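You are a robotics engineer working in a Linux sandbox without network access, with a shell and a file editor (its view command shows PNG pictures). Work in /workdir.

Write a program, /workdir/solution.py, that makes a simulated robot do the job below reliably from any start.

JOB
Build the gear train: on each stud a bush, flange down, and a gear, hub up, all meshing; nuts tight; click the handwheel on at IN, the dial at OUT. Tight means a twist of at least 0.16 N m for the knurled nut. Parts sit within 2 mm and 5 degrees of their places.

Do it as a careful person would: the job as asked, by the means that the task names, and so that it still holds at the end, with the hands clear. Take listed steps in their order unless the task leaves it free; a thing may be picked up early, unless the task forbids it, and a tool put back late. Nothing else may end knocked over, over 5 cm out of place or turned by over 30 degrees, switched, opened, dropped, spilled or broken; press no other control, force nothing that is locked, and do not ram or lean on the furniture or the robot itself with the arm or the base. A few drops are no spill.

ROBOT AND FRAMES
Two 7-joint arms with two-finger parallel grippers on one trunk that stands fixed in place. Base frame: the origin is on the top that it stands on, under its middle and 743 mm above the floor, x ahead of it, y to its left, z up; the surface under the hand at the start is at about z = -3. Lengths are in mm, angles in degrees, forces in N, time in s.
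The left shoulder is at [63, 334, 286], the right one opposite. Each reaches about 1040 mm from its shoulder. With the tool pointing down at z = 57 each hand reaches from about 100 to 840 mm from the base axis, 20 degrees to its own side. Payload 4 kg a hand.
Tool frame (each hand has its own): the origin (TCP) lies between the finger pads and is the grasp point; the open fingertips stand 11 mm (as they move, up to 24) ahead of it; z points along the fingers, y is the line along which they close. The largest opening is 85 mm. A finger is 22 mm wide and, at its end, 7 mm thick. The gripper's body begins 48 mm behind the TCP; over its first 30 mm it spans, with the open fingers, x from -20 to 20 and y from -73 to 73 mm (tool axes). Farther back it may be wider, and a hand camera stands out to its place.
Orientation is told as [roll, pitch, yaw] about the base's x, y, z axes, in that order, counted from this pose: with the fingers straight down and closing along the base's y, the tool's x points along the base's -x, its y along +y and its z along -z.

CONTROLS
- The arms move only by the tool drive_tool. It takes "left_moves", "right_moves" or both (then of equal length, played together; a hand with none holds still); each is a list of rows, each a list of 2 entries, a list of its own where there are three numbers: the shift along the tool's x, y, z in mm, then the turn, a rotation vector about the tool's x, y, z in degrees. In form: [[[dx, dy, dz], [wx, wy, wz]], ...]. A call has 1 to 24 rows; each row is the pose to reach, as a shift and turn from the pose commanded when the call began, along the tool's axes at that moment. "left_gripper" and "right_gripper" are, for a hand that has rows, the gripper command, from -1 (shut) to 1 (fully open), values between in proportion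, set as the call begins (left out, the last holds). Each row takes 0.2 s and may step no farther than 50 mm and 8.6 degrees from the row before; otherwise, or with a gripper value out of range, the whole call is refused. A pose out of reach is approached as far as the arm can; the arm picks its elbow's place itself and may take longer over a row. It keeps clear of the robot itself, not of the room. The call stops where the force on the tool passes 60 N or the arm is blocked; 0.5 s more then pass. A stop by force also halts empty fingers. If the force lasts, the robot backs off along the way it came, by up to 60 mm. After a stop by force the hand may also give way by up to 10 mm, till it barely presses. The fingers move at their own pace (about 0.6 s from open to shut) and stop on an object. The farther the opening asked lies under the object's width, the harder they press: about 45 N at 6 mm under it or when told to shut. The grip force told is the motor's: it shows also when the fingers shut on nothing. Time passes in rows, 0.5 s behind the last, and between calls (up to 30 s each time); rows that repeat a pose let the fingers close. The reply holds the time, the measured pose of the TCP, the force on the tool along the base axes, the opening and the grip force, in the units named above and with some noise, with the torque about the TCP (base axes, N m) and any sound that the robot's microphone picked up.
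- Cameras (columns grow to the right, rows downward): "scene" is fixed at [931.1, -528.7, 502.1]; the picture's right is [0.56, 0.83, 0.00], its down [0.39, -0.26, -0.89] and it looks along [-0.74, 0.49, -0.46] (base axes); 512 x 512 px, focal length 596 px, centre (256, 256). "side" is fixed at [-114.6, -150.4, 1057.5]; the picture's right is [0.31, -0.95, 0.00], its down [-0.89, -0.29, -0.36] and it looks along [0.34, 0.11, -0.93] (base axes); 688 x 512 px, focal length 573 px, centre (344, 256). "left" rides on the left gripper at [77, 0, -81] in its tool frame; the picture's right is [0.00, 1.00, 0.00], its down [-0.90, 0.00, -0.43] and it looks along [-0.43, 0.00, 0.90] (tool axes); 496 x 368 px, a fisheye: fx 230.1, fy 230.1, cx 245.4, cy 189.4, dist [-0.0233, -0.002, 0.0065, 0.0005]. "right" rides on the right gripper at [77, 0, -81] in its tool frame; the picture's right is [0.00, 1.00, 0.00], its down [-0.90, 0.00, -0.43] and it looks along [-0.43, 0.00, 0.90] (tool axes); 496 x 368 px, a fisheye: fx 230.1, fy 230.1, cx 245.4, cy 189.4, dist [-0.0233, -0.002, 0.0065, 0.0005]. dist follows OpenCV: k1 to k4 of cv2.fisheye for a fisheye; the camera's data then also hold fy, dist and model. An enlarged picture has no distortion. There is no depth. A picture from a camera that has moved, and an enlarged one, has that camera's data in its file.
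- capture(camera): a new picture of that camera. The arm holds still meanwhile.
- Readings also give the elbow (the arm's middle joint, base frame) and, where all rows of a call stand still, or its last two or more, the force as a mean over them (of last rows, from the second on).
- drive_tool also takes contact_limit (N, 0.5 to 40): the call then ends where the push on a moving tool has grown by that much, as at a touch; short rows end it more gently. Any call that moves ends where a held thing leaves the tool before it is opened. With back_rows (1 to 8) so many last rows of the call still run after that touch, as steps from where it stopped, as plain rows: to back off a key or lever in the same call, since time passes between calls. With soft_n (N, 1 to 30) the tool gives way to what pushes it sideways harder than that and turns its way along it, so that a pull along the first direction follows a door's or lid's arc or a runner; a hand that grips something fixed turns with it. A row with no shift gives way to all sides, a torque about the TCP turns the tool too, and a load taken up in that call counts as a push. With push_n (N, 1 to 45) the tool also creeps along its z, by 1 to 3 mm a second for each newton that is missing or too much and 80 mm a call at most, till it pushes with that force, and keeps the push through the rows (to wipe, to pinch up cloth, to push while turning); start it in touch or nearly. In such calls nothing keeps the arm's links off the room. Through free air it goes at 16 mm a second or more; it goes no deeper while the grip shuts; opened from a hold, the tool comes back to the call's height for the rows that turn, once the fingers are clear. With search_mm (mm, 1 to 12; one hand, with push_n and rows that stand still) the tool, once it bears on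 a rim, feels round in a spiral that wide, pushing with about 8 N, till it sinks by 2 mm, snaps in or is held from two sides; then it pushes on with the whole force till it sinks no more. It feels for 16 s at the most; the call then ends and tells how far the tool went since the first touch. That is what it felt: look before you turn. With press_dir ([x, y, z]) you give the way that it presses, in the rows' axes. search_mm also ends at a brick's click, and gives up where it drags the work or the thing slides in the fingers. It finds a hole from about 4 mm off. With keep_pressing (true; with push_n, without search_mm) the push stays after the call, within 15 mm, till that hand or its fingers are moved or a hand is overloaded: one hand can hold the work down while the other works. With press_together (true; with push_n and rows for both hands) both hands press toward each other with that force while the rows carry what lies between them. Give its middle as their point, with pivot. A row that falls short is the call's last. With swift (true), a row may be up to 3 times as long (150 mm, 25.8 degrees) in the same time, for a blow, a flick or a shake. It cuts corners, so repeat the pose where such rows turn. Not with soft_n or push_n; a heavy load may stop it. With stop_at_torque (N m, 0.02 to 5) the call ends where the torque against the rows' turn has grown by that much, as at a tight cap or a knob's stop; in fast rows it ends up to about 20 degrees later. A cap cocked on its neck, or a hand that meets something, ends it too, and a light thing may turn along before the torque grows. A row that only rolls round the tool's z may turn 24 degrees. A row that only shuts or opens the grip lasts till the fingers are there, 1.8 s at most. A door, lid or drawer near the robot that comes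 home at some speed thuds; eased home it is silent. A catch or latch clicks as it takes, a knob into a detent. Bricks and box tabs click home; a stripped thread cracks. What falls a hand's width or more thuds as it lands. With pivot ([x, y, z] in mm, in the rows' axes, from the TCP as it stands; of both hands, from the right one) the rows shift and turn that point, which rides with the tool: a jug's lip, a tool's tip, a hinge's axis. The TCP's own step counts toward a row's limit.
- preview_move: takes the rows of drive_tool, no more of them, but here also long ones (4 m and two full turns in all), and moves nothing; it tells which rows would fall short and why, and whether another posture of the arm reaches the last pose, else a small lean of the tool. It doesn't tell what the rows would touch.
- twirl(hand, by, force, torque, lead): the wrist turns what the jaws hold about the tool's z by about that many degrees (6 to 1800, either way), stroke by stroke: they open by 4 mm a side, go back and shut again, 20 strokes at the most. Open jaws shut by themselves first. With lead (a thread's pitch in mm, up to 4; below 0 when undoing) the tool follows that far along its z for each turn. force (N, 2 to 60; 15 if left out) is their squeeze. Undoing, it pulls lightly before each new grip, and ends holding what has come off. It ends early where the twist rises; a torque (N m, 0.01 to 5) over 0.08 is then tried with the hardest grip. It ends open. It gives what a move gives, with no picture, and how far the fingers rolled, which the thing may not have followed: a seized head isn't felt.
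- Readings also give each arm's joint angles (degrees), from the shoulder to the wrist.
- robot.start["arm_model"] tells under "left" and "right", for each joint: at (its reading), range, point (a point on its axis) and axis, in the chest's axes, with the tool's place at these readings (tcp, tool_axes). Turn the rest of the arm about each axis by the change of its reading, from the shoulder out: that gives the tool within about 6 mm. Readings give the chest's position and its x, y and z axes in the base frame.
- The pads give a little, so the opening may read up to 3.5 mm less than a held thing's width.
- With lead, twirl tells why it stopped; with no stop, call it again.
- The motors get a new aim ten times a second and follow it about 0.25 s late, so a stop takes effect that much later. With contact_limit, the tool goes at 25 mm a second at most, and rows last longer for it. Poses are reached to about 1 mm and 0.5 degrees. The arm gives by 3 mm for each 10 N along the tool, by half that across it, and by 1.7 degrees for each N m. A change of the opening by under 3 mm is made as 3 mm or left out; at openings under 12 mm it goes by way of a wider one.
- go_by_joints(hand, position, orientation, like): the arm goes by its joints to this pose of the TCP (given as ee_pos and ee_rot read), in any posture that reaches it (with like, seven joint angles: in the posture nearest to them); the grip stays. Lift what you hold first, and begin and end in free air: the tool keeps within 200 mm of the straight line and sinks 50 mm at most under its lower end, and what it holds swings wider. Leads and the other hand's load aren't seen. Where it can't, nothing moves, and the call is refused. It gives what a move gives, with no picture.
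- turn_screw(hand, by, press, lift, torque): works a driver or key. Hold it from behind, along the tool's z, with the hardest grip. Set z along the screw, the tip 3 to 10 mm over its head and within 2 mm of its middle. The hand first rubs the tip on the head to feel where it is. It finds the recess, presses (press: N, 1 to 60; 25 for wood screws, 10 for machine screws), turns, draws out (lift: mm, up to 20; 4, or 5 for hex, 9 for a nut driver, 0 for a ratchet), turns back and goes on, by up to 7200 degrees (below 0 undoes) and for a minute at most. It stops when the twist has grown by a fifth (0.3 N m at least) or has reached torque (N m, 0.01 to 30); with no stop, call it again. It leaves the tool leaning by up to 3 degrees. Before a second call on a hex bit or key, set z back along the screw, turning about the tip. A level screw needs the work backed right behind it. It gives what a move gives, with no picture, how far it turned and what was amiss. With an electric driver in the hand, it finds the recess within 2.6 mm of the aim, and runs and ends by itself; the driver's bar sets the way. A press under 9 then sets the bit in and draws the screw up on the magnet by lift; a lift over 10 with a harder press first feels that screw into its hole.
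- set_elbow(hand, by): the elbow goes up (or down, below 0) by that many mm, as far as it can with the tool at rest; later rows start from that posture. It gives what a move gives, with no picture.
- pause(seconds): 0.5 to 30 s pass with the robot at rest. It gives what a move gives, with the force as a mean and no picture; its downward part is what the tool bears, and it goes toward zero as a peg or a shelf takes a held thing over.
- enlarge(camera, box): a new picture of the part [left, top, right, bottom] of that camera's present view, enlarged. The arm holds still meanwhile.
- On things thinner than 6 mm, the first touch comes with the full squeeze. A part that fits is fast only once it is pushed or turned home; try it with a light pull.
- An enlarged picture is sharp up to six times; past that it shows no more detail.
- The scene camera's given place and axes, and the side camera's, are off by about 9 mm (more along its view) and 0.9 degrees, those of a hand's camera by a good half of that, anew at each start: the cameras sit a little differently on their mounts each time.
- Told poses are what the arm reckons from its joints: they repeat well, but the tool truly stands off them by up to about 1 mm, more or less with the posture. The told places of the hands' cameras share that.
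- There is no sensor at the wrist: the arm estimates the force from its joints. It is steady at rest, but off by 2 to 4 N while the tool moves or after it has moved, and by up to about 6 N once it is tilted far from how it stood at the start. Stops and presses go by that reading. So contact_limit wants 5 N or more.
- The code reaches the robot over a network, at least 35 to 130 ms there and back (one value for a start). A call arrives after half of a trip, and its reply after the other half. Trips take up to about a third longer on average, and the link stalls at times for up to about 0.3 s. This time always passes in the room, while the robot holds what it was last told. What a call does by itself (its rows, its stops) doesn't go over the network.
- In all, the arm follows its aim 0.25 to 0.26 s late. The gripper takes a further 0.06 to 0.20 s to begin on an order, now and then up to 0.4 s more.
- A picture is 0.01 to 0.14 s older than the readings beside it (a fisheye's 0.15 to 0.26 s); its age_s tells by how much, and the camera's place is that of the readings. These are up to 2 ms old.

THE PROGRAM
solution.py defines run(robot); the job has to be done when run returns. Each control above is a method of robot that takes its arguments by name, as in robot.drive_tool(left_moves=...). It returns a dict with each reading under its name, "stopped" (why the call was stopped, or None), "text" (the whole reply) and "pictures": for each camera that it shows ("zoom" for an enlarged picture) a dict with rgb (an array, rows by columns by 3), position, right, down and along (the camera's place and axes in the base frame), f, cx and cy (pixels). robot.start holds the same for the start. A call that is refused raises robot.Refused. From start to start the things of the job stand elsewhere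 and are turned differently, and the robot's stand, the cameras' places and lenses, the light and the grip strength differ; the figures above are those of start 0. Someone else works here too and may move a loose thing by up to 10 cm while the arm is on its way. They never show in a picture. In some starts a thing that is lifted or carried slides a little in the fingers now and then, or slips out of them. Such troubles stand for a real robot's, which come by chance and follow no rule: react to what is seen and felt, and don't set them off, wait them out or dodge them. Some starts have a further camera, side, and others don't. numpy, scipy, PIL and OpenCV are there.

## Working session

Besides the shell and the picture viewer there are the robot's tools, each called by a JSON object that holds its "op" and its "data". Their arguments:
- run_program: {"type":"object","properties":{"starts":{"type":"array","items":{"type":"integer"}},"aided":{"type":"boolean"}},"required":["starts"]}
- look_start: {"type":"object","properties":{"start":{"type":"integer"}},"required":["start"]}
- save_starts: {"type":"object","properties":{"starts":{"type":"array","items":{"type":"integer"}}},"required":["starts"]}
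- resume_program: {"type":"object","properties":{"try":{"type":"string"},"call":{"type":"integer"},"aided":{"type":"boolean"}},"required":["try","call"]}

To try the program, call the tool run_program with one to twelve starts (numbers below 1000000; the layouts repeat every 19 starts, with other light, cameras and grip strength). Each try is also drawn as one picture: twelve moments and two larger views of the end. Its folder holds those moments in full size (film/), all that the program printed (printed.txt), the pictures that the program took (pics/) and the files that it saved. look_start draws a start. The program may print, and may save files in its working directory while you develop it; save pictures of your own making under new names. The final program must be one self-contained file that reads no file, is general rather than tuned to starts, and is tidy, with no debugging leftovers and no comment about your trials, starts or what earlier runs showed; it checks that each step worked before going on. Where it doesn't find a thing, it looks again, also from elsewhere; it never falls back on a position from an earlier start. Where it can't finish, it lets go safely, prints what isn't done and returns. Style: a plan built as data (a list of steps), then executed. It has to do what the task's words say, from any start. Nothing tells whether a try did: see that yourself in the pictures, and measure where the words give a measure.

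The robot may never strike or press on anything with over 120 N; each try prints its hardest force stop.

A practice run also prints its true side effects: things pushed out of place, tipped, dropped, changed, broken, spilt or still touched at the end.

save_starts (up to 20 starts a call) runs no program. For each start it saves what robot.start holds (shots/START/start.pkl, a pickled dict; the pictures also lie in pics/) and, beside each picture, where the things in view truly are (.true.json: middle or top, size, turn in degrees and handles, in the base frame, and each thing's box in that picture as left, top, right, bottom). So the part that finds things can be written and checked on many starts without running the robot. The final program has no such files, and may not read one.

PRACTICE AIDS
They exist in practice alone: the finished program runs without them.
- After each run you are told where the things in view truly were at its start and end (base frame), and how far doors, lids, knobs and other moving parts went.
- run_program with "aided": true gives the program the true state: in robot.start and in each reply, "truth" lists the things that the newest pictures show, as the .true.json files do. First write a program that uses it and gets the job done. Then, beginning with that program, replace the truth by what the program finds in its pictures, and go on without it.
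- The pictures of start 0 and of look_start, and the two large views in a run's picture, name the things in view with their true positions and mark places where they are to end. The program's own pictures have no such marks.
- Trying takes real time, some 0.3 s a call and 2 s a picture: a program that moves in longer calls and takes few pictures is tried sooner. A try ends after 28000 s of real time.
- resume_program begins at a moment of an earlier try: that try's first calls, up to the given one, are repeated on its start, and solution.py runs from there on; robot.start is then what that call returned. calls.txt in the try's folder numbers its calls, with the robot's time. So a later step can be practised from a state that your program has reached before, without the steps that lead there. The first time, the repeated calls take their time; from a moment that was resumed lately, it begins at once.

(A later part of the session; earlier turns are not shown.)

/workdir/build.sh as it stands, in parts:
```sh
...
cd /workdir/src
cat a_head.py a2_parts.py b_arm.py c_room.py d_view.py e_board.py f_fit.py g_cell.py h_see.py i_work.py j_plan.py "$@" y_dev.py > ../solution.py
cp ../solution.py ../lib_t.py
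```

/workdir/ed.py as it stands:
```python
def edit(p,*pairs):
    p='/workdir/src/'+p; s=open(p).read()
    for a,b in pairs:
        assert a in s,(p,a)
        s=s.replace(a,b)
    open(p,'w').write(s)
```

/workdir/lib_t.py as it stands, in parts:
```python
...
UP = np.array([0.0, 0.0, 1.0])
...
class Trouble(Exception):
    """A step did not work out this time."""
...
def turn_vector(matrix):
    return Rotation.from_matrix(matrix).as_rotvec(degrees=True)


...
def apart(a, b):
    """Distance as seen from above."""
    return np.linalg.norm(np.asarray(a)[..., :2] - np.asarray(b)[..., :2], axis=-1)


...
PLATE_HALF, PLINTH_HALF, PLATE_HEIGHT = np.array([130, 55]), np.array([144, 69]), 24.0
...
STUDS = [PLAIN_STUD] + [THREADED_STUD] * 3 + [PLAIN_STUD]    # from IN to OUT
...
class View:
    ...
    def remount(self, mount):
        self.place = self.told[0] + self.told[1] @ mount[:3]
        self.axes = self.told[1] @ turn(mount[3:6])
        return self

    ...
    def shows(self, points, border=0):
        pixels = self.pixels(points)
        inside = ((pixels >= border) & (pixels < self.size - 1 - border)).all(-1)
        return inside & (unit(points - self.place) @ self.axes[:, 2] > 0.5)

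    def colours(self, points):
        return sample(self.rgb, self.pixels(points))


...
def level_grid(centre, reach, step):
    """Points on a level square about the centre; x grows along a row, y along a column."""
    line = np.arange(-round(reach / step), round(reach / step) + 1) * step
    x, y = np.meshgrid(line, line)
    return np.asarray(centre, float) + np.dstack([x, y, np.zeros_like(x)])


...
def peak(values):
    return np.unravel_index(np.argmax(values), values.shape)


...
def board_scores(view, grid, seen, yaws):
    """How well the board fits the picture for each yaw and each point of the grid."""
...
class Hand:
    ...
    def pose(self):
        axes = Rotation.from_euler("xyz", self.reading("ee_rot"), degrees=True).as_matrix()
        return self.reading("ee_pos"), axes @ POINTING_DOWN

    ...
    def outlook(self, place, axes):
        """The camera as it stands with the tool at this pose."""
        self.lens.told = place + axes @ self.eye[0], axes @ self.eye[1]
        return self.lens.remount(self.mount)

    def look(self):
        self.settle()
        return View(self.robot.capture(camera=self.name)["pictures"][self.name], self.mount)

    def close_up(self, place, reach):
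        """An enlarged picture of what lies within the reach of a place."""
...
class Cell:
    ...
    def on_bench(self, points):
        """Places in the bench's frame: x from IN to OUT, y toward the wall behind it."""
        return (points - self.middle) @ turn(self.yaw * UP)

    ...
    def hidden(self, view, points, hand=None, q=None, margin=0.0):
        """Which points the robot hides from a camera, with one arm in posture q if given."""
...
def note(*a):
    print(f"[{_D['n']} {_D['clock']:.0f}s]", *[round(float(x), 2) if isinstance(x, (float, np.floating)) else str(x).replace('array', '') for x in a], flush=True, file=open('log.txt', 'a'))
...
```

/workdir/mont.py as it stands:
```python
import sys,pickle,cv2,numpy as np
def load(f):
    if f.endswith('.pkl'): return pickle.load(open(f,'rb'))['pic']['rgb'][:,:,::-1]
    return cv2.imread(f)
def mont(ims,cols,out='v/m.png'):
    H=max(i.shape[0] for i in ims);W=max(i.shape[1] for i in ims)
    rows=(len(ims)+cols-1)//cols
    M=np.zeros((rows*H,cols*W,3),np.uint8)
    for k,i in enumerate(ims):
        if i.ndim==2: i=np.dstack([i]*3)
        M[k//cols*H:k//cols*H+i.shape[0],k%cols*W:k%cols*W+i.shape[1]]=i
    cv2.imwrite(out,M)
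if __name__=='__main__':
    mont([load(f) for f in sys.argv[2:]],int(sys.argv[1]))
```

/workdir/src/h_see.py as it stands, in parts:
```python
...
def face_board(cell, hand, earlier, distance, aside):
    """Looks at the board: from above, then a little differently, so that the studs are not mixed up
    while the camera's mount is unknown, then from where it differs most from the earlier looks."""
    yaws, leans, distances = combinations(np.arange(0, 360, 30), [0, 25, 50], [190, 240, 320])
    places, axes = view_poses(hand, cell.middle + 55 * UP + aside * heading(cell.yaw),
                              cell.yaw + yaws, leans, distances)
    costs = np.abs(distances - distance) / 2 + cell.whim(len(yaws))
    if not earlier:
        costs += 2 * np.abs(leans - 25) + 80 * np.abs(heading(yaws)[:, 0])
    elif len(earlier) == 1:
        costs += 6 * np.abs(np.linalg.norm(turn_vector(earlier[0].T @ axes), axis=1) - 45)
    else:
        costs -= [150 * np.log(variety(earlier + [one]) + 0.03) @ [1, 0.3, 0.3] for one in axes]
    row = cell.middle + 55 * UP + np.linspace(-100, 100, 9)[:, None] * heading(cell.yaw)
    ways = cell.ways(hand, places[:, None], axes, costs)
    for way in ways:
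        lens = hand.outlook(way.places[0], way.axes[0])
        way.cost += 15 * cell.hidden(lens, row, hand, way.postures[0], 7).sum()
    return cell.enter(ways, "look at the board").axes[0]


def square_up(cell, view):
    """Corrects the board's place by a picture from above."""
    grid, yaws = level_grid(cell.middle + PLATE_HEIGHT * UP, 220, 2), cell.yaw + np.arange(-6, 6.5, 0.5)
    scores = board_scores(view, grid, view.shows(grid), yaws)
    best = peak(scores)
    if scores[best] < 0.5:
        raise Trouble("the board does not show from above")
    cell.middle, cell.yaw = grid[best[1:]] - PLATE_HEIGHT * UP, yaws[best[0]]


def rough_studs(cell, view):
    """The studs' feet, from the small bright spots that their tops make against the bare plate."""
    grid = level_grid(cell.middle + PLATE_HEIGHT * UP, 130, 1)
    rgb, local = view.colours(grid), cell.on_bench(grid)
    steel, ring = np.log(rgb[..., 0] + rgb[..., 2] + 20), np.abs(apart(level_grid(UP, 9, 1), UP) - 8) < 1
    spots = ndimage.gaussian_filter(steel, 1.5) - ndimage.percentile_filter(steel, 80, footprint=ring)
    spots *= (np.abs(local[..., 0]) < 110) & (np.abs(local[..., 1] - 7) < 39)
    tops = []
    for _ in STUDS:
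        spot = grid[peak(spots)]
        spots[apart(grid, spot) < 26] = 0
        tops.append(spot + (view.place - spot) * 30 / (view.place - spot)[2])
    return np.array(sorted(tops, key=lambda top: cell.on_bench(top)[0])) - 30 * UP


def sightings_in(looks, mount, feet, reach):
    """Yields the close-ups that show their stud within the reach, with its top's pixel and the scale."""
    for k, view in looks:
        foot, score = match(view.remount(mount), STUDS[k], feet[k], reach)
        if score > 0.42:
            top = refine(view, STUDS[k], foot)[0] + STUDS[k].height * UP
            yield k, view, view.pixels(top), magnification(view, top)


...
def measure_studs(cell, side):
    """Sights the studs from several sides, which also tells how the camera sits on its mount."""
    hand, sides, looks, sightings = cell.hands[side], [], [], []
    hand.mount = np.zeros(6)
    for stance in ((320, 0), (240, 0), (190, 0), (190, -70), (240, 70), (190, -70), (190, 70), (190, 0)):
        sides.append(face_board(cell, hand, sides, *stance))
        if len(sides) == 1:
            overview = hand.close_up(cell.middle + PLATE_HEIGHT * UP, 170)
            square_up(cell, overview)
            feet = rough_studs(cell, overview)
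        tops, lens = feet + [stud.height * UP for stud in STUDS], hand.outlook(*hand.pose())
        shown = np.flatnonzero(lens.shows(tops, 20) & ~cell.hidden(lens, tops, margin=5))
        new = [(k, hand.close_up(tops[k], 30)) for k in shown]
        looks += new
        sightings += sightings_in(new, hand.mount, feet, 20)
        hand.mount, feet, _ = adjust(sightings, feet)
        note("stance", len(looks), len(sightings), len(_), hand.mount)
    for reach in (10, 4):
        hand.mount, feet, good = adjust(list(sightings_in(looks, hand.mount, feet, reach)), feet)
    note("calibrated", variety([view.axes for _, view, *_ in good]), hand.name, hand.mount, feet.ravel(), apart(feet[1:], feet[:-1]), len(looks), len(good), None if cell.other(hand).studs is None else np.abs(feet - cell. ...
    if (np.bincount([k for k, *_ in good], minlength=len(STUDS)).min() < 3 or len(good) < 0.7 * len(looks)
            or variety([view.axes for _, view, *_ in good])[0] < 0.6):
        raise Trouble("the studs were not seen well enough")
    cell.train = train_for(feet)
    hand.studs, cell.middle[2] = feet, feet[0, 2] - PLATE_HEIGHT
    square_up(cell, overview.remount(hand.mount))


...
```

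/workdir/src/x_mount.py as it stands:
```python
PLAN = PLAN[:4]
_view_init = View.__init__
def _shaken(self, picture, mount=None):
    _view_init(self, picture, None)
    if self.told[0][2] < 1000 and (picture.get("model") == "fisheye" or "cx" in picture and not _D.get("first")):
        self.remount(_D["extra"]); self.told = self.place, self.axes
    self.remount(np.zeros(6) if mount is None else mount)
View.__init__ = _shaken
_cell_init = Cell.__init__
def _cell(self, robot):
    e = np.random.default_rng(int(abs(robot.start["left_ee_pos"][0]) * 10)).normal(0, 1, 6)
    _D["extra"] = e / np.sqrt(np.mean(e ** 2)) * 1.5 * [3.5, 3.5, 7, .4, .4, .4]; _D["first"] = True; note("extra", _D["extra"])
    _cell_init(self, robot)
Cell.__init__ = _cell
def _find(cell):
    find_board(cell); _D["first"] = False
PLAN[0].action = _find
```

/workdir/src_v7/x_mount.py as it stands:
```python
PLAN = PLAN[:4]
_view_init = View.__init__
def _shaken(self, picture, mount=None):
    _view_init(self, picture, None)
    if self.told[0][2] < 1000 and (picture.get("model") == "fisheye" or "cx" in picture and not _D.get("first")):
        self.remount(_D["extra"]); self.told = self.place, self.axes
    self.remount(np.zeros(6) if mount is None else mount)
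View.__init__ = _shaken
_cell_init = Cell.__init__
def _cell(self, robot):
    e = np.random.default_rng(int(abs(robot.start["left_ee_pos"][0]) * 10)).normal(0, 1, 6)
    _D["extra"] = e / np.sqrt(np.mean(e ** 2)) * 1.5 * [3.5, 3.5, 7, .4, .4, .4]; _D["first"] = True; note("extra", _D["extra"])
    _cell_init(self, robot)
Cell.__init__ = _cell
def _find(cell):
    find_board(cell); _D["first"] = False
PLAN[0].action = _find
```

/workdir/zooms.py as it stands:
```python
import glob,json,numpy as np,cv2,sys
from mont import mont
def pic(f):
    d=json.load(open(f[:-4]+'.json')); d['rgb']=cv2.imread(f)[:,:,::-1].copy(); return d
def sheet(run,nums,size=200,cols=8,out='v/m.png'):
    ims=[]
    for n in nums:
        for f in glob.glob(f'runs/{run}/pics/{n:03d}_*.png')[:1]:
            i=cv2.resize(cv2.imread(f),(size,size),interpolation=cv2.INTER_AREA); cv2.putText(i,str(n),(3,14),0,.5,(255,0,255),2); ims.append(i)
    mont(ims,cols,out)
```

```bash
cd /workdir && python - <<'E'
from ed import edit
p='src/h_see.py'; s=open(p).read()
a=s.index('def rough_studs'); b=s.index('def sightings_in')
s=s[:a]+'''def glints(view, grid):
    """How much each point of a 1 mm grid looks like a stud's top: a spot brighter than all round it."""
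    rgb, ring = view.colours(grid), np.abs(apart(level_grid(UP, 9, 1), UP) - 8) < 1
    steel = np.log(rgb[..., 0] + rgb[..., 2] + 20)
    return ndimage.gaussian_filter(steel, 1.5) - ndimage.percentile_filter(steel, 80, footprint=ring)


def rough_studs(cell, view):
    """The studs' feet, from where their tops show against the bare plate."""
    grid = level_grid(cell.middle + PLATE_HEIGHT * UP, 130, 1)
    local = cell.on_bench(grid)
    spots, tops = glints(view, grid) * (np.abs(local[..., 0]) < 110) * (np.abs(local[..., 1] - 7) < 39), []
    for _ in STUDS:
        spot = grid[peak(spots)]
        spots[apart(grid, spot) < 26] = 0
        tops.append(spot + (view.place - spot) * 30 / (view.place - spot)[2])
    return np.array(sorted(tops, key=lambda top: cell.on_bench(top)[0])) - 30 * UP


def drift(view, tops):
    """How far the whole row of studs shows beside where it is expected."""
    shifts = level_grid([0, 0, 0], 50, 1)
    votes = sum(ndimage.maximum_filter(glints(view, top + shifts), 7).clip(0, 0.25) for top in tops)
    note("votes", np.array([ndimage.gaussian_filter(votes, 3).max(), (ndimage.gaussian_filter(votes, 3) * (apart(shifts, shifts[peak(ndimage.gaussian_filter(votes, 3))]) > 15)).max()]), shifts[peak(ndimage.gaussian_filter(votes, 3))])
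    return shifts[peak(ndimage.gaussian_filter(votes, 3))]


'''+s[b:]
open(p,'w').write(s)
edit('h_see.py',
('''    """Looks at the board: from above, then a little differently, so that the studs are not mixed up
    while the camera's mount is unknown, then from where it differs most from the earlier looks."""
''','''    """Looks at the board: first from above, then from where it differs most from the earlier looks."""
'''),
('''    elif len(earlier) == 1:
        costs += 6 * np.abs(np.linalg.norm(turn_vector(earlier[0].T @ axes), axis=1) - 45)
''',''),
('''        tops, lens = feet + [stud.height * UP for stud in STUDS], hand.outlook(*hand.pose())
        shown = np.flatnonzero(lens.shows(tops, 20) & ~cell.hidden(lens, tops, margin=5))
        new = [(k, hand.close_up(tops[k], 30)) for k in shown]
        looks += new
        sightings += sightings_in(new, hand.mount, feet, 20)
''','''        tops, view = feet + [stud.height * UP for stud in STUDS], hand.look()
        shift = drift(view, tops)
        shown = np.flatnonzero(view.shows(tops + shift, 20) & ~cell.hidden(view, tops + shift, margin=5))
        new = [(k, hand.close_up(tops[k] + shift, 30)) for k in shown]
        looks += new
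        sightings += sightings_in(new, hand.mount, feet + shift, 12)
'''))
E
./build.sh x_mount.py; sed -n '/^def measure_studs/,/^def compare/p' src/h_see.py | cut -c1-140
```

```text
def measure_studs(cell, side):
    """Sights the studs from several sides, which also tells how the camera sits on its mount."""
    hand, sides, looks, sightings = cell.hands[side], [], [], []
    hand.mount = np.zeros(6)
    for stance in ((320, 0), (240, 0), (190, 0), (190, -70), (240, 70), (190, -70), (190, 70), (190, 0)):
        sides.append(face_board(cell, hand, sides, *stance))
        if len(sides) == 1:
            overview = hand.close_up(cell.middle + PLATE_HEIGHT * UP, 170)
            square_up(cell, overview)
            feet = rough_studs(cell, overview)
        tops, view = feet + [stud.height * UP for stud in STUDS], hand.look()
        shift = drift(view, tops)
        shown = np.flatnonzero(view.shows(tops + shift, 20) & ~cell.hidden(view, tops + shift, margin=5))
        new = [(k, hand.close_up(tops[k] + shift, 30)) for k in shown]
        looks += new
        sightings += sightings_in(new, hand.mount, feet + shift, 12)
        hand.mount, feet, _ = adjust(sightings, feet)
        note("stance", len(looks), len(sightings), len(_), hand.mount)
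    for reach in (10, 4):
        hand.mount, feet, good = adjust(list(sightings_in(looks, hand.mount, feet, reach)), feet)
    note("calibrated", variety([view.axes for _, view, *_ in good]), hand.name, hand.mount, feet.ravel(), apart(feet[1:], feet[:-1]), len(lo
    if (np.bincount([k for k, *_ in good], minlength=len(STUDS)).min() < 3 or len(good) < 0.7 * len(looks)
            or variety([view.axes for _, view, *_ in good])[0] < 0.6):
        raise Trouble("the studs were not seen well enough")
    cell.train = train_for(feet)
    hand.studs, cell.middle[2] = feet, feet[0, 2] - PLATE_HEIGHT
    square_up(cell, overview.remount(hand.mount))


def compare_hands(cell):
```

{"op": "run_program", "data": {"starts": [106,205,219,220], "aided": true}}

```text
start 106: the program ran to its end; ended at 180 s after 153 calls; force stops 0; side effects: none; picture: runs/043_start106/film.png
truly, at the start (base frame, mm): gear bush middle [224.0, -59.0, 3.0], turned -66.0 degrees; smallest train gear middle [546.0, -139.0, 1.0], turned -15.0 degrees; gear bush middle [227.0, 184.0, 3.0], turned -107.0 degrees; large train gear middle [446.0, -190.0, 1.0], turned -127.0 degrees; gear bush middle [371.0, 120.0, 3.0], turned -35.0 degrees; small train gear middle [105.0, -16.0, 1.0], turned 109.0 degrees; gear bush middle [642.0, -208.0, 3.0], turned 97.0 degrees; largest train gear middle [43.0, -112.0, 1.0], turned 112.0 degrees; gear bush middle [395.0, -88.0, 3.0], turned 13.0 degrees; medium train gear middle [588.0, 292.0, 1.0], turned -116.0 degrees; knurled nut middle [88.0, 81.0, -2.0], turned 170.0 degrees; knurled nut middle [518.0, 143.0, -2.0], turned 175.0 degrees; knurled nut middle [571.0, 99.0, -2.0], turned -146.0 degrees; handwheel middle [94.0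, 180.0, 12.0], turned -85.0 degrees; dial middle [629.0, 107.0, 0.0], turned 166.0 degrees
truly, at the end (base frame, mm): gear bush middle [224.0, -59.0, 3.0], turned -66.0 degrees; smallest train gear middle [546.0, -139.0, 1.0], turned -15.0 degrees; gear bush middle [227.0, 184.0, 3.0], turned -107.0 degrees; large train gear middle [446.0, -190.0, 1.0], turned -127.0 degrees; gear bush middle [371.0, 120.0, 3.0], turned -35.0 degrees; small train gear middle [105.0, -16.0, 1.0], turned 109.0 degrees; gear bush middle [642.0, -208.0, 3.0], turned 97.0 degrees; largest train gear middle [43.0, -112.0, 1.0], turned 112.0 degrees; gear bush middle [395.0, -88.0, 3.0], turned 13.0 degrees; medium train gear middle [588.0, 292.0, 1.0], turned -116.0 degrees; knurled nut middle [88.0, 81.0, -2.0], turned 170.0 degrees; knurled nut middle [518.0, 143.0, -2.0], turned 175.0 degrees; knurled nut middle [571.0, 99.0, -2.0], turned -146.0 degrees; handwheel middle [94.0, 180.0, 12.0], turned -85.0 degrees; dial middle [629.0, 107.0, 0.0], turned 166.0 degrees
The gear train is built.

start 205: the program ran to its end; ended at 299 s after 286 calls; force stops 0; side effects: none; picture: runs/043_start205/film.png
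truly, at the start (base frame, mm): gear bush middle [498.0, 223.0, 5.0], turned 64.0 degrees; smallest train gear middle [188.0, -55.0, 4.0], turned -35.0 degrees; gear bush middle [603.0, 207.0, 5.0], turned -67.0 degrees; large train gear middle [198.0, -168.0, 4.0], turned 81.0 degrees; gear bush middle [461.0, 285.0, 5.0], turned -31.0 degrees; small train gear middle [564.0, 431.0, 4.0], turned 0.0 degrees; gear bush middle [234.0, 73.0, 5.0], turned 144.0 degrees; largest train gear middle [321.0, 494.0, 4.0], turned 130.0 degrees; gear bush middle [261.0, -252.0, 5.0], turned 19.0 degrees; medium train gear middle [453.0, -95.0, 4.0], turned 50.0 degrees; knurled nut middle [464.0, -27.0, 1.0], turned 140.0 degrees; knurled nut middle [243.0, 123.0, 1.0], turned -157.0 degrees; knurled nut middle [195.0, 160.0, 1.0], turned 57.0 degrees; handwheel middle [140.0, 257.0, 15.0], turned 140.0 degrees; dial middle [161.0, -249.0, 3.0], turned 77.0 degrees
truly, at the end (base frame, mm): gear bush middle [498.0, 223.0, 5.0], turned 64.0 degrees; smallest train gear middle [188.0, -55.0, 4.0], turned -35.0 degrees; gear bush middle [603.0, 207.0, 5.0], turned -67.0 degrees; large train gear middle [198.0, -168.0, 4.0], turned 81.0 degrees; gear bush middle [461.0, 285.0, 5.0], turned -31.0 degrees; small train gear middle [564.0, 431.0, 4.0], turned 0.0 degrees; gear bush middle [234.0, 73.0, 5.0], turned 144.0 degrees; largest train gear middle [321.0, 494.0, 4.0], turned 130.0 degrees; gear bush middle [261.0, -252.0, 5.0], turned 19.0 degrees; medium train gear middle [453.0, -95.0, 4.0], turned 50.0 degrees; knurled nut middle [464.0, -27.0, 1.0], turned 140.0 degrees; knurled nut middle [243.0, 123.0, 1.0], turned -157.0 degrees; knurled nut middle [195.0, 160.0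, 1.0], turned 57.0 degrees; handwheel middle [140.0, 257.0, 15.0], turned 140.0 degrees; dial middle [161.0, -249.0, 3.0], turned 77.0 degrees; calculator middle [608.0, -444.0, 3.0], turned -104.0 degrees
measure the studs with the left hand: the studs were not seen well enough
measure the studs with the left hand: the studs were not seen well enough
measure the studs with the left hand: the studs were not seen well enough
measure the studs with the left hand: the studs were not seen well enough
Not done: measure the studs with the left hand; measure the studs with the right hand; compare the two measurements

start 219: the program ran to its end; ended at 210 s after 168 calls; force stops 0; side effects: none; picture: runs/043_start219/film.png
truly, at the start (base frame, mm): gear bush middle [541.0, 364.0, 4.0], turned 74.0 degrees; smallest train gear middle [244.0, -157.0, 2.0], turned -9.0 degrees; gear bush middle [558.0, 118.0, 4.0], turned 56.0 degrees; large train gear middle [62.0, -179.0, 2.0], turned -88.0 degrees; gear bush middle [544.0, 302.0, 4.0], turned -119.0 degrees; small train gear middle [367.0, 417.0, 2.0], turned 176.0 degrees; gear bush middle [135.0, 95.0, 4.0], turned 48.0 degrees; largest train gear middle [634.0, 523.0, 2.0], turned 4.0 degrees; gear bush middle [495.0, 146.0, 4.0], turned 23.0 degrees; medium train gear middle [222.0, 252.0, 2.0], turned -32.0 degrees; knurled nut middle [405.0, -76.0, 0.0], turned -168.0 degrees; knurled nut middle [387.0, -122.0, 0.0], turned -10.0 degrees; knurled nut middle [204.0, 185.0, 0.0], turned 115.0 degrees; handwheel middle [621.0, 82.0, 13.0], turned 29.0 degrees; dial middle [293.0, -111.0, 2.0], turned 41.0 degrees
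truly, at the end (base frame, mm): gear bush middle [541.0, 364.0, 4.0], turned 74.0 degrees; smallest train gear middle [244.0, -157.0, 2.0], turned -9.0 degrees; gear bush middle [558.0, 118.0, 4.0], turned 56.0 degrees; large train gear middle [62.0, -179.0, 2.0], turned -88.0 degrees; gear bush middle [544.0, 302.0, 4.0], turned -119.0 degrees; small train gear middle [367.0, 417.0, 2.0], turned 176.0 degrees; gear bush middle [135.0, 95.0, 4.0], turned 48.0 degrees; largest train gear middle [634.0, 523.0, 2.0], turned 4.0 degrees; gear bush middle [495.0, 146.0, 4.0], turned 23.0 degrees; medium train gear middle [222.0, 252.0, 2.0], turned -32.0 degrees; knurled nut middle [405.0, -76.0, 0.0], turned -168.0 degrees; knurled nut middle [387.0, -122.0, 0.0], turned -10.0 degrees; knurled nut middle [204.0, 185.0, 0.0], turned 115.0 degrees; handwheel middle [621.0, 82.0, 13.0], turned 29.0 degrees; dial middle [293.0, -111.0, 2.0], turned 41.0 degrees
The gear train is built.

start 220: the program ran to its end; ended at 159 s after 152 calls; force stops 0; side effects: none; picture: runs/043_start220/film.png
truly, at the start (base frame, mm): gear bush middle [224.0, -59.0, 6.0], turned -66.0 degrees; smallest train gear middle [546.0, -139.0, 4.0], turned -15.0 degrees; gear bush middle [227.0, 184.0, 6.0], turned -107.0 degrees; large train gear middle [446.0, -190.0, 4.0], turned -127.0 degrees; gear bush middle [371.0, 120.0, 6.0], turned -35.0 degrees; small train gear middle [105.0, -16.0, 4.0], turned 109.0 degrees; gear bush middle [642.0, -208.0, 6.0], turned 97.0 degrees; largest train gear middle [43.0, -112.0, 4.0], turned 112.0 degrees; gear bush middle [395.0, -88.0, 6.0], turned 13.0 degrees; medium train gear middle [588.0, 292.0, 4.0], turned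 -116.0 degrees; knurled nut middle [88.0, 81.0, 2.0], turned 170.0 degrees; knurled nut middle [518.0, 143.0, 2.0], turned 175.0 degrees; knurled nut middle [571.0, 99.0, 2.0], turned -146.0 degrees; handwheel middle [94.0, 180.0, 15.0], turned -85.0 degrees; dial middle [629.0, 107.0, 4.0], turned 166.0 degrees
truly, at the end (base frame, mm): gear bush middle [224.0, -59.0, 6.0], turned -66.0 degrees; smallest train gear middle [546.0, -139.0, 4.0], turned -15.0 degrees; gear bush middle [227.0, 184.0, 6.0], turned -107.0 degrees; large train gear middle [446.0, -190.0, 4.0], turned -127.0 degrees; gear bush middle [371.0, 120.0, 6.0], turned -35.0 degrees; small train gear middle [105.0, -16.0, 4.0], turned 109.0 degrees; gear bush middle [642.0, -208.0, 6.0], turned 97.0 degrees; largest train gear middle [43.0, -112.0, 4.0], turned 112.0 degrees; gear bush middle [395.0, -88.0, 6.0], turned 13.0 degrees; medium train gear middle [588.0, 292.0, 4.0], turned -116.0 degrees; knurled nut middle [88.0, 81.0, 2.0], turned 170.0 degrees; knurled nut middle [518.0, 143.0, 2.0], turned 175.0 degrees; knurled nut middle [571.0, 99.0, 2.0], turned -146.0 degrees; handwheel middle [94.0, 180.0, 15.0], turned -85.0 degrees; dial middle [629.0, 107.0, 4.0], turned 166.0 degrees
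The gear train is built.
```

```bash
cd /workdir && head -42 runs/043_start205/log.txt | cut -c1-260 ; grep -h votes runs/043_start{106,219,220}/log.txt | cut -d' ' -f4- | tr '\n' ' '; grep -h calibrated runs/043_start{106,219,220}/log.txt | sed 's/.*\] \[4/[4/'; python -c "
from zooms import *
sheet('043_start205',range(7,40),170,9)"
```

```text
[0 0s] extra [  1.47  -2.65 -19.37   0.51  -0.18   0.72]
[0 0s] ===== find the board
[4 0s] ===== measure the studs with the left hand
[9 10s] votes [0.96 0.54] [-1.  0.  0.]
[14 10s] stance 5 4 4 [-0.02 -0.05  0.06  0.   -0.   -0.  ]
[17 22s] votes [0.9  0.44] [ 23. -23.   0.]
[22 22s] stance 10 9 8 [-4.9   8.49 30.79 -0.97 -0.7  -0.35]
[26 32s] votes [0.91 0.47] [-8. -5.  0.]
[31 32s] stance 15 14 11 [-5.12  6.98 43.12 -0.75 -0.62 -0.97]
[35 38s] votes [0.92 0.51] [-1.  5.  0.]
[40 38s] stance 20 19 15 [-7.42  7.   35.44 -0.78 -0.21 -0.59]
[45 46s] votes [1.15 0.66] [-1.  0.  0.]
[50 46s] stance 25 24 19 [-7.18  6.78 33.52 -0.87 -0.26 -0.66]
[55 57s] votes [0.72 0.58] [1. 0. 0.]
[58 57s] stance 28 27 22 [-5.88  6.05 32.55 -1.05 -0.53 -0.4 ]
[61 63s] votes [1.18 0.68] [-1. -2.  0.]
[66 63s] stance 33 32 26 [-6.07  4.5  32.25 -1.42 -0.41 -0.66]
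[73 73s] votes [1.08 0.62] [ 0. -1.  0.]
[78 73s] stance 38 37 30 [-6.15  3.68 33.15 -1.57 -0.42 -0.73]
[78 73s] calibrated [ 4.85 32.44 32.55] left [-5.83  3.9  32.87 -1.54 -0.49 -0.8 ] [350.76 185.79  16.83 366.43 144.29  16.83 339.1  104.32  16.83 361.82  57.13  16.83 363.07  56.43  16.83] [44.36 48.42 52.38  1.44] 38 33 None
[78 73s] TROUBLE measure the studs with the left hand the studs were not seen well enough
[78 73s] ===== measure the studs with the left hand
[82 83s] votes [0.96 0.53] [-1. -1.  0.]
[87 83s] stance 5 4 4 [ 0.03 -0.07  0.07  0.01  0.   -0.  ]
[91 95s] votes [0.91 0.43] [ 22. -18.   0.]
[96 95s] stance 10 8 7 [-6.04  7.86 25.14 -0.97 -0.44 -0.4 ]
[101 106s] votes [0.91 0.49] [-11.  -2.   0.]
[106 106s] stance 15 12 10 [-6.89  6.45 37.79 -0.67 -0.2  -0.93]
[111 115s] votes [0.96 0.51] [-1.  3.  0.]
[114 115s] stance 18 15 13 [-7.61  6.96 35.46 -0.57 -0.06 -0.5 ]
[119 124s] votes [0.92 0.53] [-1.  0.  0.]
[124 124s] stance 23 19 16 [-6.79  6.39 33.55 -0.72 -0.27 -0.49]
[129 136s] votes [0.99 0.48] [-1. -1.  0.]
[134 136s] stance 28 23 19 [-6.8   6.18 34.57 -0.77 -0.26 -0.53]
[138 147s] votes [0.96 0.61] [0. 0. 0.]
[142 147s] stance 32 26 22 [-6.79  6.26 34.33 -0.74 -0.27 -0.51]
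[145 154s] votes [0.94 0.58] [-1. -1.  0.]
[150 154s] stance 37 30 25 [-6.87  6.04 34.44 -0.78 -0.26 -0.54]
[150 154s] calibrated [ 3.44 21.05 22.23] left [-6.72  5.99 34.16 -0.81 -0.32 -0.6 ] [350.94 185.16  16.5  366.35 143.86  16.5  339.01 104.15  16.5  368.2   85.03  16.5  361.22  54.11  16.5 ] [44.09 48.21 34.9  31.7 ] 37 26 None
[150 154s] TROUBLE measure the studs with the left hand the studs were not seen well enough
[150 154s] ===== measure the studs with the left hand
[154 169s] votes [0.96 0.53] [-1. -1.  0.]
[1.16 0.48] [ 1. -1.  0.] [1.17 0.52] [27. 11.  0.] [1.21 0.57] [-2. -3.  0.] [1.2  0.46] [ 0. -1.  0.] [1.19 0.47] [ 1. -1.  0.] [1.19 0.62] [-2. -2.  0.] [1.2  0.47] [ 0. -2.  0.] [1.17 0.53] [1. 0. 0.] [1.14 0.57] [-1.  2.  0.] [1.16 0.5 ] [-42.   8.   0.] [1.18 0.38] [0. 6. 0.] [1.18 0.5 ] [0. 1. 0.] [1.18 0.47] [1. 1. 0.] [1.18 0.48] [-1. -2.  0.] [1.18 0.5 ] [ 1. -1.  0.] [1.19 0.52] [-1. -1.  0.] [1.17 0.52] [-1.  0.  0.] [1.12 0.45] [ 22. -23.   0.] [1.2  0.49] [ 0. -2.  0.] [1.21 0.59] [-1.  0.  0.] [1.18 0.47] [-1.  0.  0.] [1.18 0.52] [0. 2. 0.] [1.19 0.53] [0. 0. 0.] [1.18 0.53] [0. 1. 0.] [1.18 0.59] [ 0. -1.  0.] [1.18 0.44] [ 46. -11.   0.] [1.18 0.42] [1. 0. 0.] [1.2  0.63] [-1.  1.  0.] [1.18 0.71] [-1. -1.  0.] [1.17 0.58] [1. 0. 0.] [1.18 0.55] [-2.  0.  0.] [1.18 0.5 ] [0. 0. 0.] [1.15 0.43] [ 1. -1.  0.] [1.13 0.43] [16. -8.  0.] [1.21 0.49] [4. 4. 0.] [1.19 0.52] [ 2. -1.  0.] [1.19 0.66] [ 2. -1.  0.] [1.18 0.48] [-1. -1.  0.] [1.19 0.48] [ 1. -1.  0.] [1.2  0.49] [ 0. -1.  0.] [0.87 0.33] [-1.  1.  0.] [1.16 0.67] [-10.  16.   0.] [1.18 0.47] [1. 0. 0.] [1.16 0.49] [ 1. -1.  0.] [1.18 0.54] [-2. -1.  0.] [1.18 0.52] [2. 0. 0.] [1.19 0.7 ] [ 3. -3.  0.] [1.18 0.46] [ 1. -3.  0.] [44.38 48.47 52.43 56.44] 39 39 None
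[44.59 48.59 52.6  56.57] 40 40 [1.63 0.54 0.42]
[44.27 48.33 52.35 56.25] 40 40 None
[44.43 48.47 52.52 56.42] 40 40 [0.32 0.24 0.1 ]
[44.39 48.43 52.48 56.41] 39 39 None
[44.23 48.27 52.32 56.11] 40 40 [1.69 0.87 0.3 ]
```

View /workdir/v/m.png

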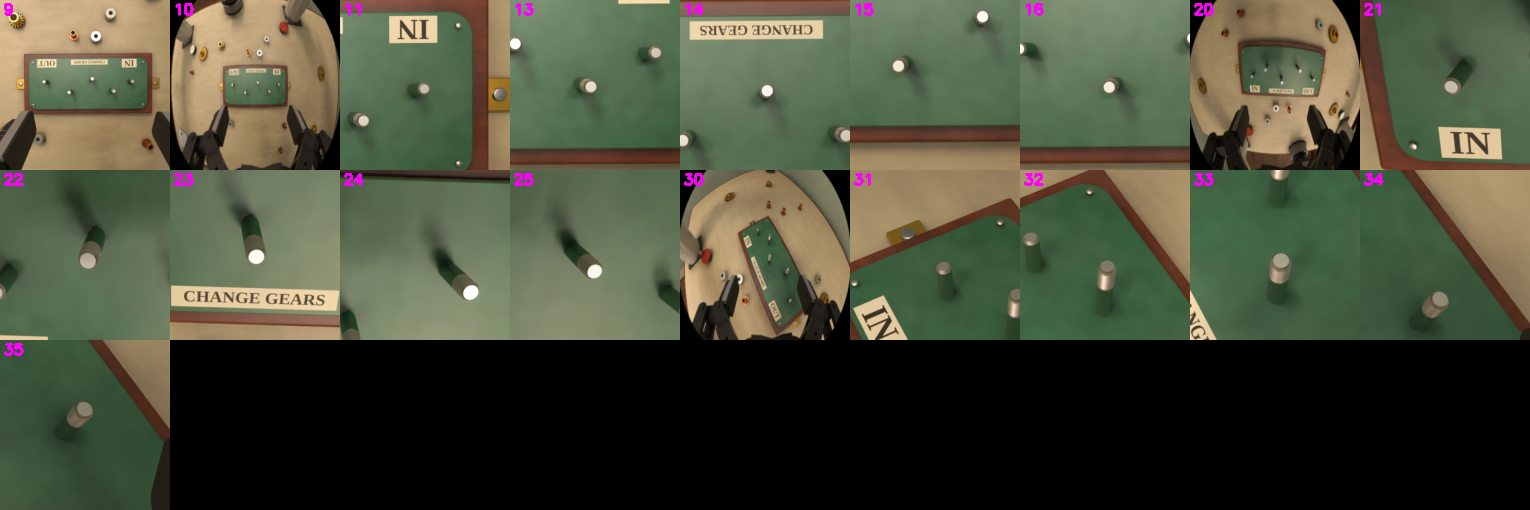

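```bash
cd /workdir && python - <<'E'
from ed import edit
p='src/h_see.py'; s=open(p).read()
a=s.index('def square_up'); b=s.index('def glints')
s=s[:a]+'''def square_up(cell, view, mounts):
    """Corrects the board's place by a picture from above; returns the camera mount that fits best."""
    grid, yaws = level_grid(cell.middle + PLATE_HEIGHT * UP, 220, 2), cell.yaw + np.arange(-6, 6.5, 0.5)
    scores = np.array([board_scores(view.remount(mount), grid, view.shows(grid), yaws) for mount in mounts])
    best = peak(scores)
    note("square", scores.max((1, 2, 3)))
    if scores[best] < 0.5:
        raise Trouble("the board does not show from above")
    cell.middle, cell.yaw = grid[best[2:]] - PLATE_HEIGHT * UP, yaws[best[1]]
    return mounts[best[0]]


'''+s[b:]
open(p,'w').write(s)
edit('h_see.py',
('''            square_up(cell, overview)
            feet = rough_studs(cell, overview)
''','''            hand.mount = square_up(cell, overview, np.c_[-30:31:10] * [0, 0, 1, 0, 0, 0])
            feet = rough_studs(cell, overview.remount(hand.mount))
'''),
('''    square_up(cell, overview.remount(hand.mount))''','''    square_up(cell, overview, [hand.mount])'''),
('level_grid([0, 0, 0], 50, 1)','level_grid([0, 0, 0], 60, 1)'))
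E
./build.sh x_mount.py
```

```text
(no output)
```

{"op": "run_program", "data": {"starts": [205,104,207], "aided": true}}

```text
start 205: the program ran to its end; ended at 159 s after 150 calls; force stops 0; side effects: none; picture: runs/044_start205/film.png
truly, at the start (base frame, mm): gear bush middle [498.0, 223.0, 5.0], turned 64.0 degrees; smallest train gear middle [188.0, -55.0, 4.0], turned -35.0 degrees; gear bush middle [603.0, 207.0, 5.0], turned -67.0 degrees; large train gear middle [198.0, -168.0, 4.0], turned 81.0 degrees; gear bush middle [461.0, 285.0, 5.0], turned -31.0 degrees; small train gear middle [564.0, 431.0, 4.0], turned 0.0 degrees; gear bush middle [234.0, 73.0, 5.0], turned 144.0 degrees; largest train gear middle [321.0, 494.0, 4.0], turned 130.0 degrees; gear bush middle [261.0, -252.0, 5.0], turned 19.0 degrees; medium train gear middle [453.0, -95.0, 4.0], turned 50.0 degrees; knurled nut middle [464.0, -27.0, 1.0], turned 140.0 degrees; knurled nut middle [243.0, 123.0, 1.0], turned -157.0 degrees; knurled nut middle [195.0, 160.0, 1.0], turned 57.0 degrees; handwheel middle [140.0, 257.0, 15.0], turned 140.0 degrees; dial middle [161.0, -249.0, 3.0], turned 77.0 degrees
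truly, at the end (base frame, mm): gear bush middle [498.0, 223.0, 5.0], turned 64.0 degrees; smallest train gear middle [188.0, -55.0, 4.0], turned -35.0 degrees; gear bush middle [603.0, 207.0, 5.0], turned -67.0 degrees; large train gear middle [198.0, -168.0, 4.0], turned 81.0 degrees; gear bush middle [461.0, 285.0, 5.0], turned -31.0 degrees; small train gear middle [564.0, 431.0, 4.0], turned 0.0 degrees; gear bush middle [234.0, 73.0, 5.0], turned 144.0 degrees; largest train gear middle [321.0, 494.0, 4.0], turned 130.0 degrees; gear bush middle [261.0, -252.0, 5.0], turned 19.0 degrees; medium train gear middle [453.0, -95.0, 4.0], turned 50.0 degrees; knurled nut middle [464.0, -27.0, 1.0], turned 140.0 degrees; knurled nut middle [243.0, 123.0, 1.0], turned -157.0 degrees; knurled nut middle [195.0, 160.0, 1.0], turned 57.0 degrees; handwheel middle [140.0, 257.0, 15.0], turned 140.0 degrees; dial middle [161.0, -249.0, 3.0], turned 77.0 degrees; pen pot middle [706.0, 612.0, 42.0], turned -94.0 degrees
The gear train is built.

start 104: the program ran to its end; ended at 183 s after 155 calls; force stops 0; side effects: none; picture: runs/044_start104/film.png
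truly, at the start (base frame, mm): gear bush middle [-3.0, 228.0, 4.0], turned 10.0 degrees; smallest train gear middle [93.0, 80.0, 2.0], turned 131.0 degrees; gear bush middle [496.0, 118.0, 4.0], turned -26.0 degrees; large train gear middle [53.0, -122.0, 2.0], turned 15.0 degrees; gear bush middle [313.0, -116.0, 4.0], turned 105.0 degrees; small train gear middle [80.0, 175.0, 2.0], turned 83.0 degrees; gear bush middle [373.0, -204.0, 4.0], turned 30.0 degrees; largest train gear middle [367.0, 371.0, 2.0], turned -45.0 degrees; gear bush middle [151.0, -14.0, 4.0], turned 51.0 degrees; medium train gear middle [203.0, -154.0, 2.0], turned 169.0 degrees; knurled nut middle [408.0, 95.0, 0.0], turned -25.0 degrees; knurled nut middle [204.0, 284.0, 0.0], turned 92.0 degrees; knurled nut middle [350.0, -15.0, 0.0], turned 125.0 degrees; handwheel middle [266.0, 544.0, 13.0], turned 10.0 degrees; dial middle [426.0, -14.0, 2.0], turned -157.0 degrees; calculator middle [523.0, -446.0, 2.0], turned -102.0 degrees
truly, at the end (base frame, mm): gear bush middle [-3.0, 228.0, 4.0], turned 10.0 degrees; smallest train gear middle [93.0, 80.0, 2.0], turned 131.0 degrees; gear bush middle [496.0, 118.0, 4.0], turned -26.0 degrees; large train gear middle [53.0, -122.0, 2.0], turned 15.0 degrees; gear bush middle [313.0, -116.0, 4.0], turned 105.0 degrees; small train gear middle [80.0, 175.0, 2.0], turned 83.0 degrees; gear bush middle [373.0, -204.0, 4.0], turned 30.0 degrees; largest train gear middle [367.0, 371.0, 2.0], turned -45.0 degrees; gear bush middle [151.0, -14.0, 4.0], turned 51.0 degrees; medium train gear middle [203.0, -154.0, 2.0], turned 169.0 degrees; knurled nut middle [408.0, 95.0, 0.0], turned -25.0 degrees; knurled nut middle [204.0, 284.0,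 0.0], turned 92.0 degrees; knurled nut middle [350.0, -15.0, 0.0], turned 125.0 degrees; handwheel middle [266.0, 544.0, 13.0], turned 10.0 degrees; dial middle [426.0, -14.0, 2.0], turned -157.0 degrees
The gear train is built.

start 207: the program ran to its end; ended at 176 s after 162 calls; force stops 0; side effects: none; picture: runs/044_start207/film.png
truly, at the start (base frame, mm): gear bush middle [513.0, 101.0, 11.0], turned -91.0 degrees; smallest train gear middle [383.0, -194.0, 10.0], turned -130.0 degrees; gear bush middle [598.0, 222.0, 11.0], turned 140.0 degrees; large train gear middle [231.0, -206.0, 10.0], turned 45.0 degrees; gear bush middle [440.0, 472.0, 11.0], turned -137.0 degrees; small train gear middle [602.0, 89.0, 10.0], turned 59.0 degrees; gear bush middle [276.0, -132.0, 11.0], turned 109.0 degrees; largest train gear middle [481.0, 345.0, 10.0], turned -50.0 degrees; gear bush middle [93.0, 192.0, 11.0], turned -85.0 degrees; medium train gear middle [169.0, 229.0, 10.0], turned -2.0 degrees; knurled nut middle [471.0, 142.0, 7.0], turned -14.0 degrees; knurled nut middle [562.0, 300.0, 7.0], turned -47.0 degrees; knurled nut middle [313.0, -43.0, 7.0], turned 117.0 degrees; handwheel middle [715.0, 302.0, 21.0], turned 67.0 degrees; dial middle [520.0, -38.0, 9.0], turned 16.0 degrees; calculator middle [238.0, -422.0, 9.0], turned -142.0 degrees
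truly, at the end (base frame, mm): gear bush middle [513.0, 101.0, 11.0], turned -91.0 degrees; smallest train gear middle [383.0, -194.0, 10.0], turned -130.0 degrees; gear bush middle [598.0, 222.0, 11.0], turned 140.0 degrees; large train gear middle [231.0, -206.0, 10.0], turned 45.0 degrees; gear bush middle [440.0, 472.0, 11.0], turned -137.0 degrees; small train gear middle [602.0, 89.0, 10.0], turned 59.0 degrees; gear bush middle [276.0, -132.0, 11.0], turned 109.0 degrees; largest train gear middle [481.0, 345.0, 10.0], turned -50.0 degrees; gear bush middle [93.0, 192.0, 11.0], turned -85.0 degrees; medium train gear middle [169.0, 229.0, 10.0], turned -2.0 degrees; knurled nut middle [471.0, 142.0, 7.0], turned -14.0 degrees; knurled nut middle [562.0, 300.0, 7.0], turned -47.0 degrees; knurled nut middle [313.0, -43.0, 7.0], turned 117.0 degrees; handwheel middle [715.0, 302.0, 21.0], turned 67.0 degrees; dial middle [520.0, -38.0, 9.0], turned 16.0 degrees
The gear train is built.
```

```bash
cd /workdir && grep -hE "square|TROUBLE" runs/044_*/log.txt; grep -h calibrated runs/044_*/log.txt | sed 's/\] \[[0-9][^]]*\] \[4/] [4/'
```

```text
[7 5s] square [0.82 0.86 0.91 0.98 1.05 1.09 1.04]
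[75 78s] square [1.09]
[83 106s] square [0.82 0.89 0.96 1.05 1.13 1.19 1.15]
[155 182s] square [1.19]
[8 10s] square [0.81 0.83 0.86 0.92 0.98 1.06 1.12]
[77 74s] square [1.12]
[83 95s] square [0.82 0.85 0.91 0.97 1.04 1.11 1.09]
[150 159s] square [1.11]
[7 8s] square [0.81 0.83 0.88 0.94 1.   1.04 0.98]
[81 78s] square [1.03]
[88 100s] square [0.86 0.93 1.01 1.1  1.17 1.19 1.13]
[162 176s] square [1.21]
[75 78s] calibrated [ 6.02 35.59 36.12] left [ 0.71  3.01 23.2   0.63 -0.22  0.93] [44.23 48.29 52.27 56.25] 40 40 None
[155 182s] calibrated [ 6.5  36.41 37.14] right [-1.54  2.38 18.6   0.99  0.25  1.13] [44.32 48.44 52.48 56.5 ] 40 40 [0.82 0.39 0.55]
[77 74s] calibrated [ 5.81 37.43 37.57] left [-5.79  4.48 32.6  -1.36 -0.52 -0.86] [44.41 48.49 52.43 56.58] 38 38 None
[150 159s] calibrated [ 5.17 36.6  36.91] right [-7.15 -0.88 23.33 -0.16  0.25 -0.62] [44.34 48.36 52.38 56.26] 39 39 [0.71 1.04 0.52]
[81 78s] calibrated [ 5.79 38.01 38.16] left [ 1.46 -3.73 13.88  1.07 -0.59  1.14] [44.35 48.43 52.35 56.47] 39 39 None
[162 176s] calibrated [ 5.94 38.56 38.98] right [ 7.08 -3.72  9.02  1.38  0.4   0.61] [44.39 48.49 52.55 56.4 ] 40 40 [0.69 0.73 0.6 ]
```

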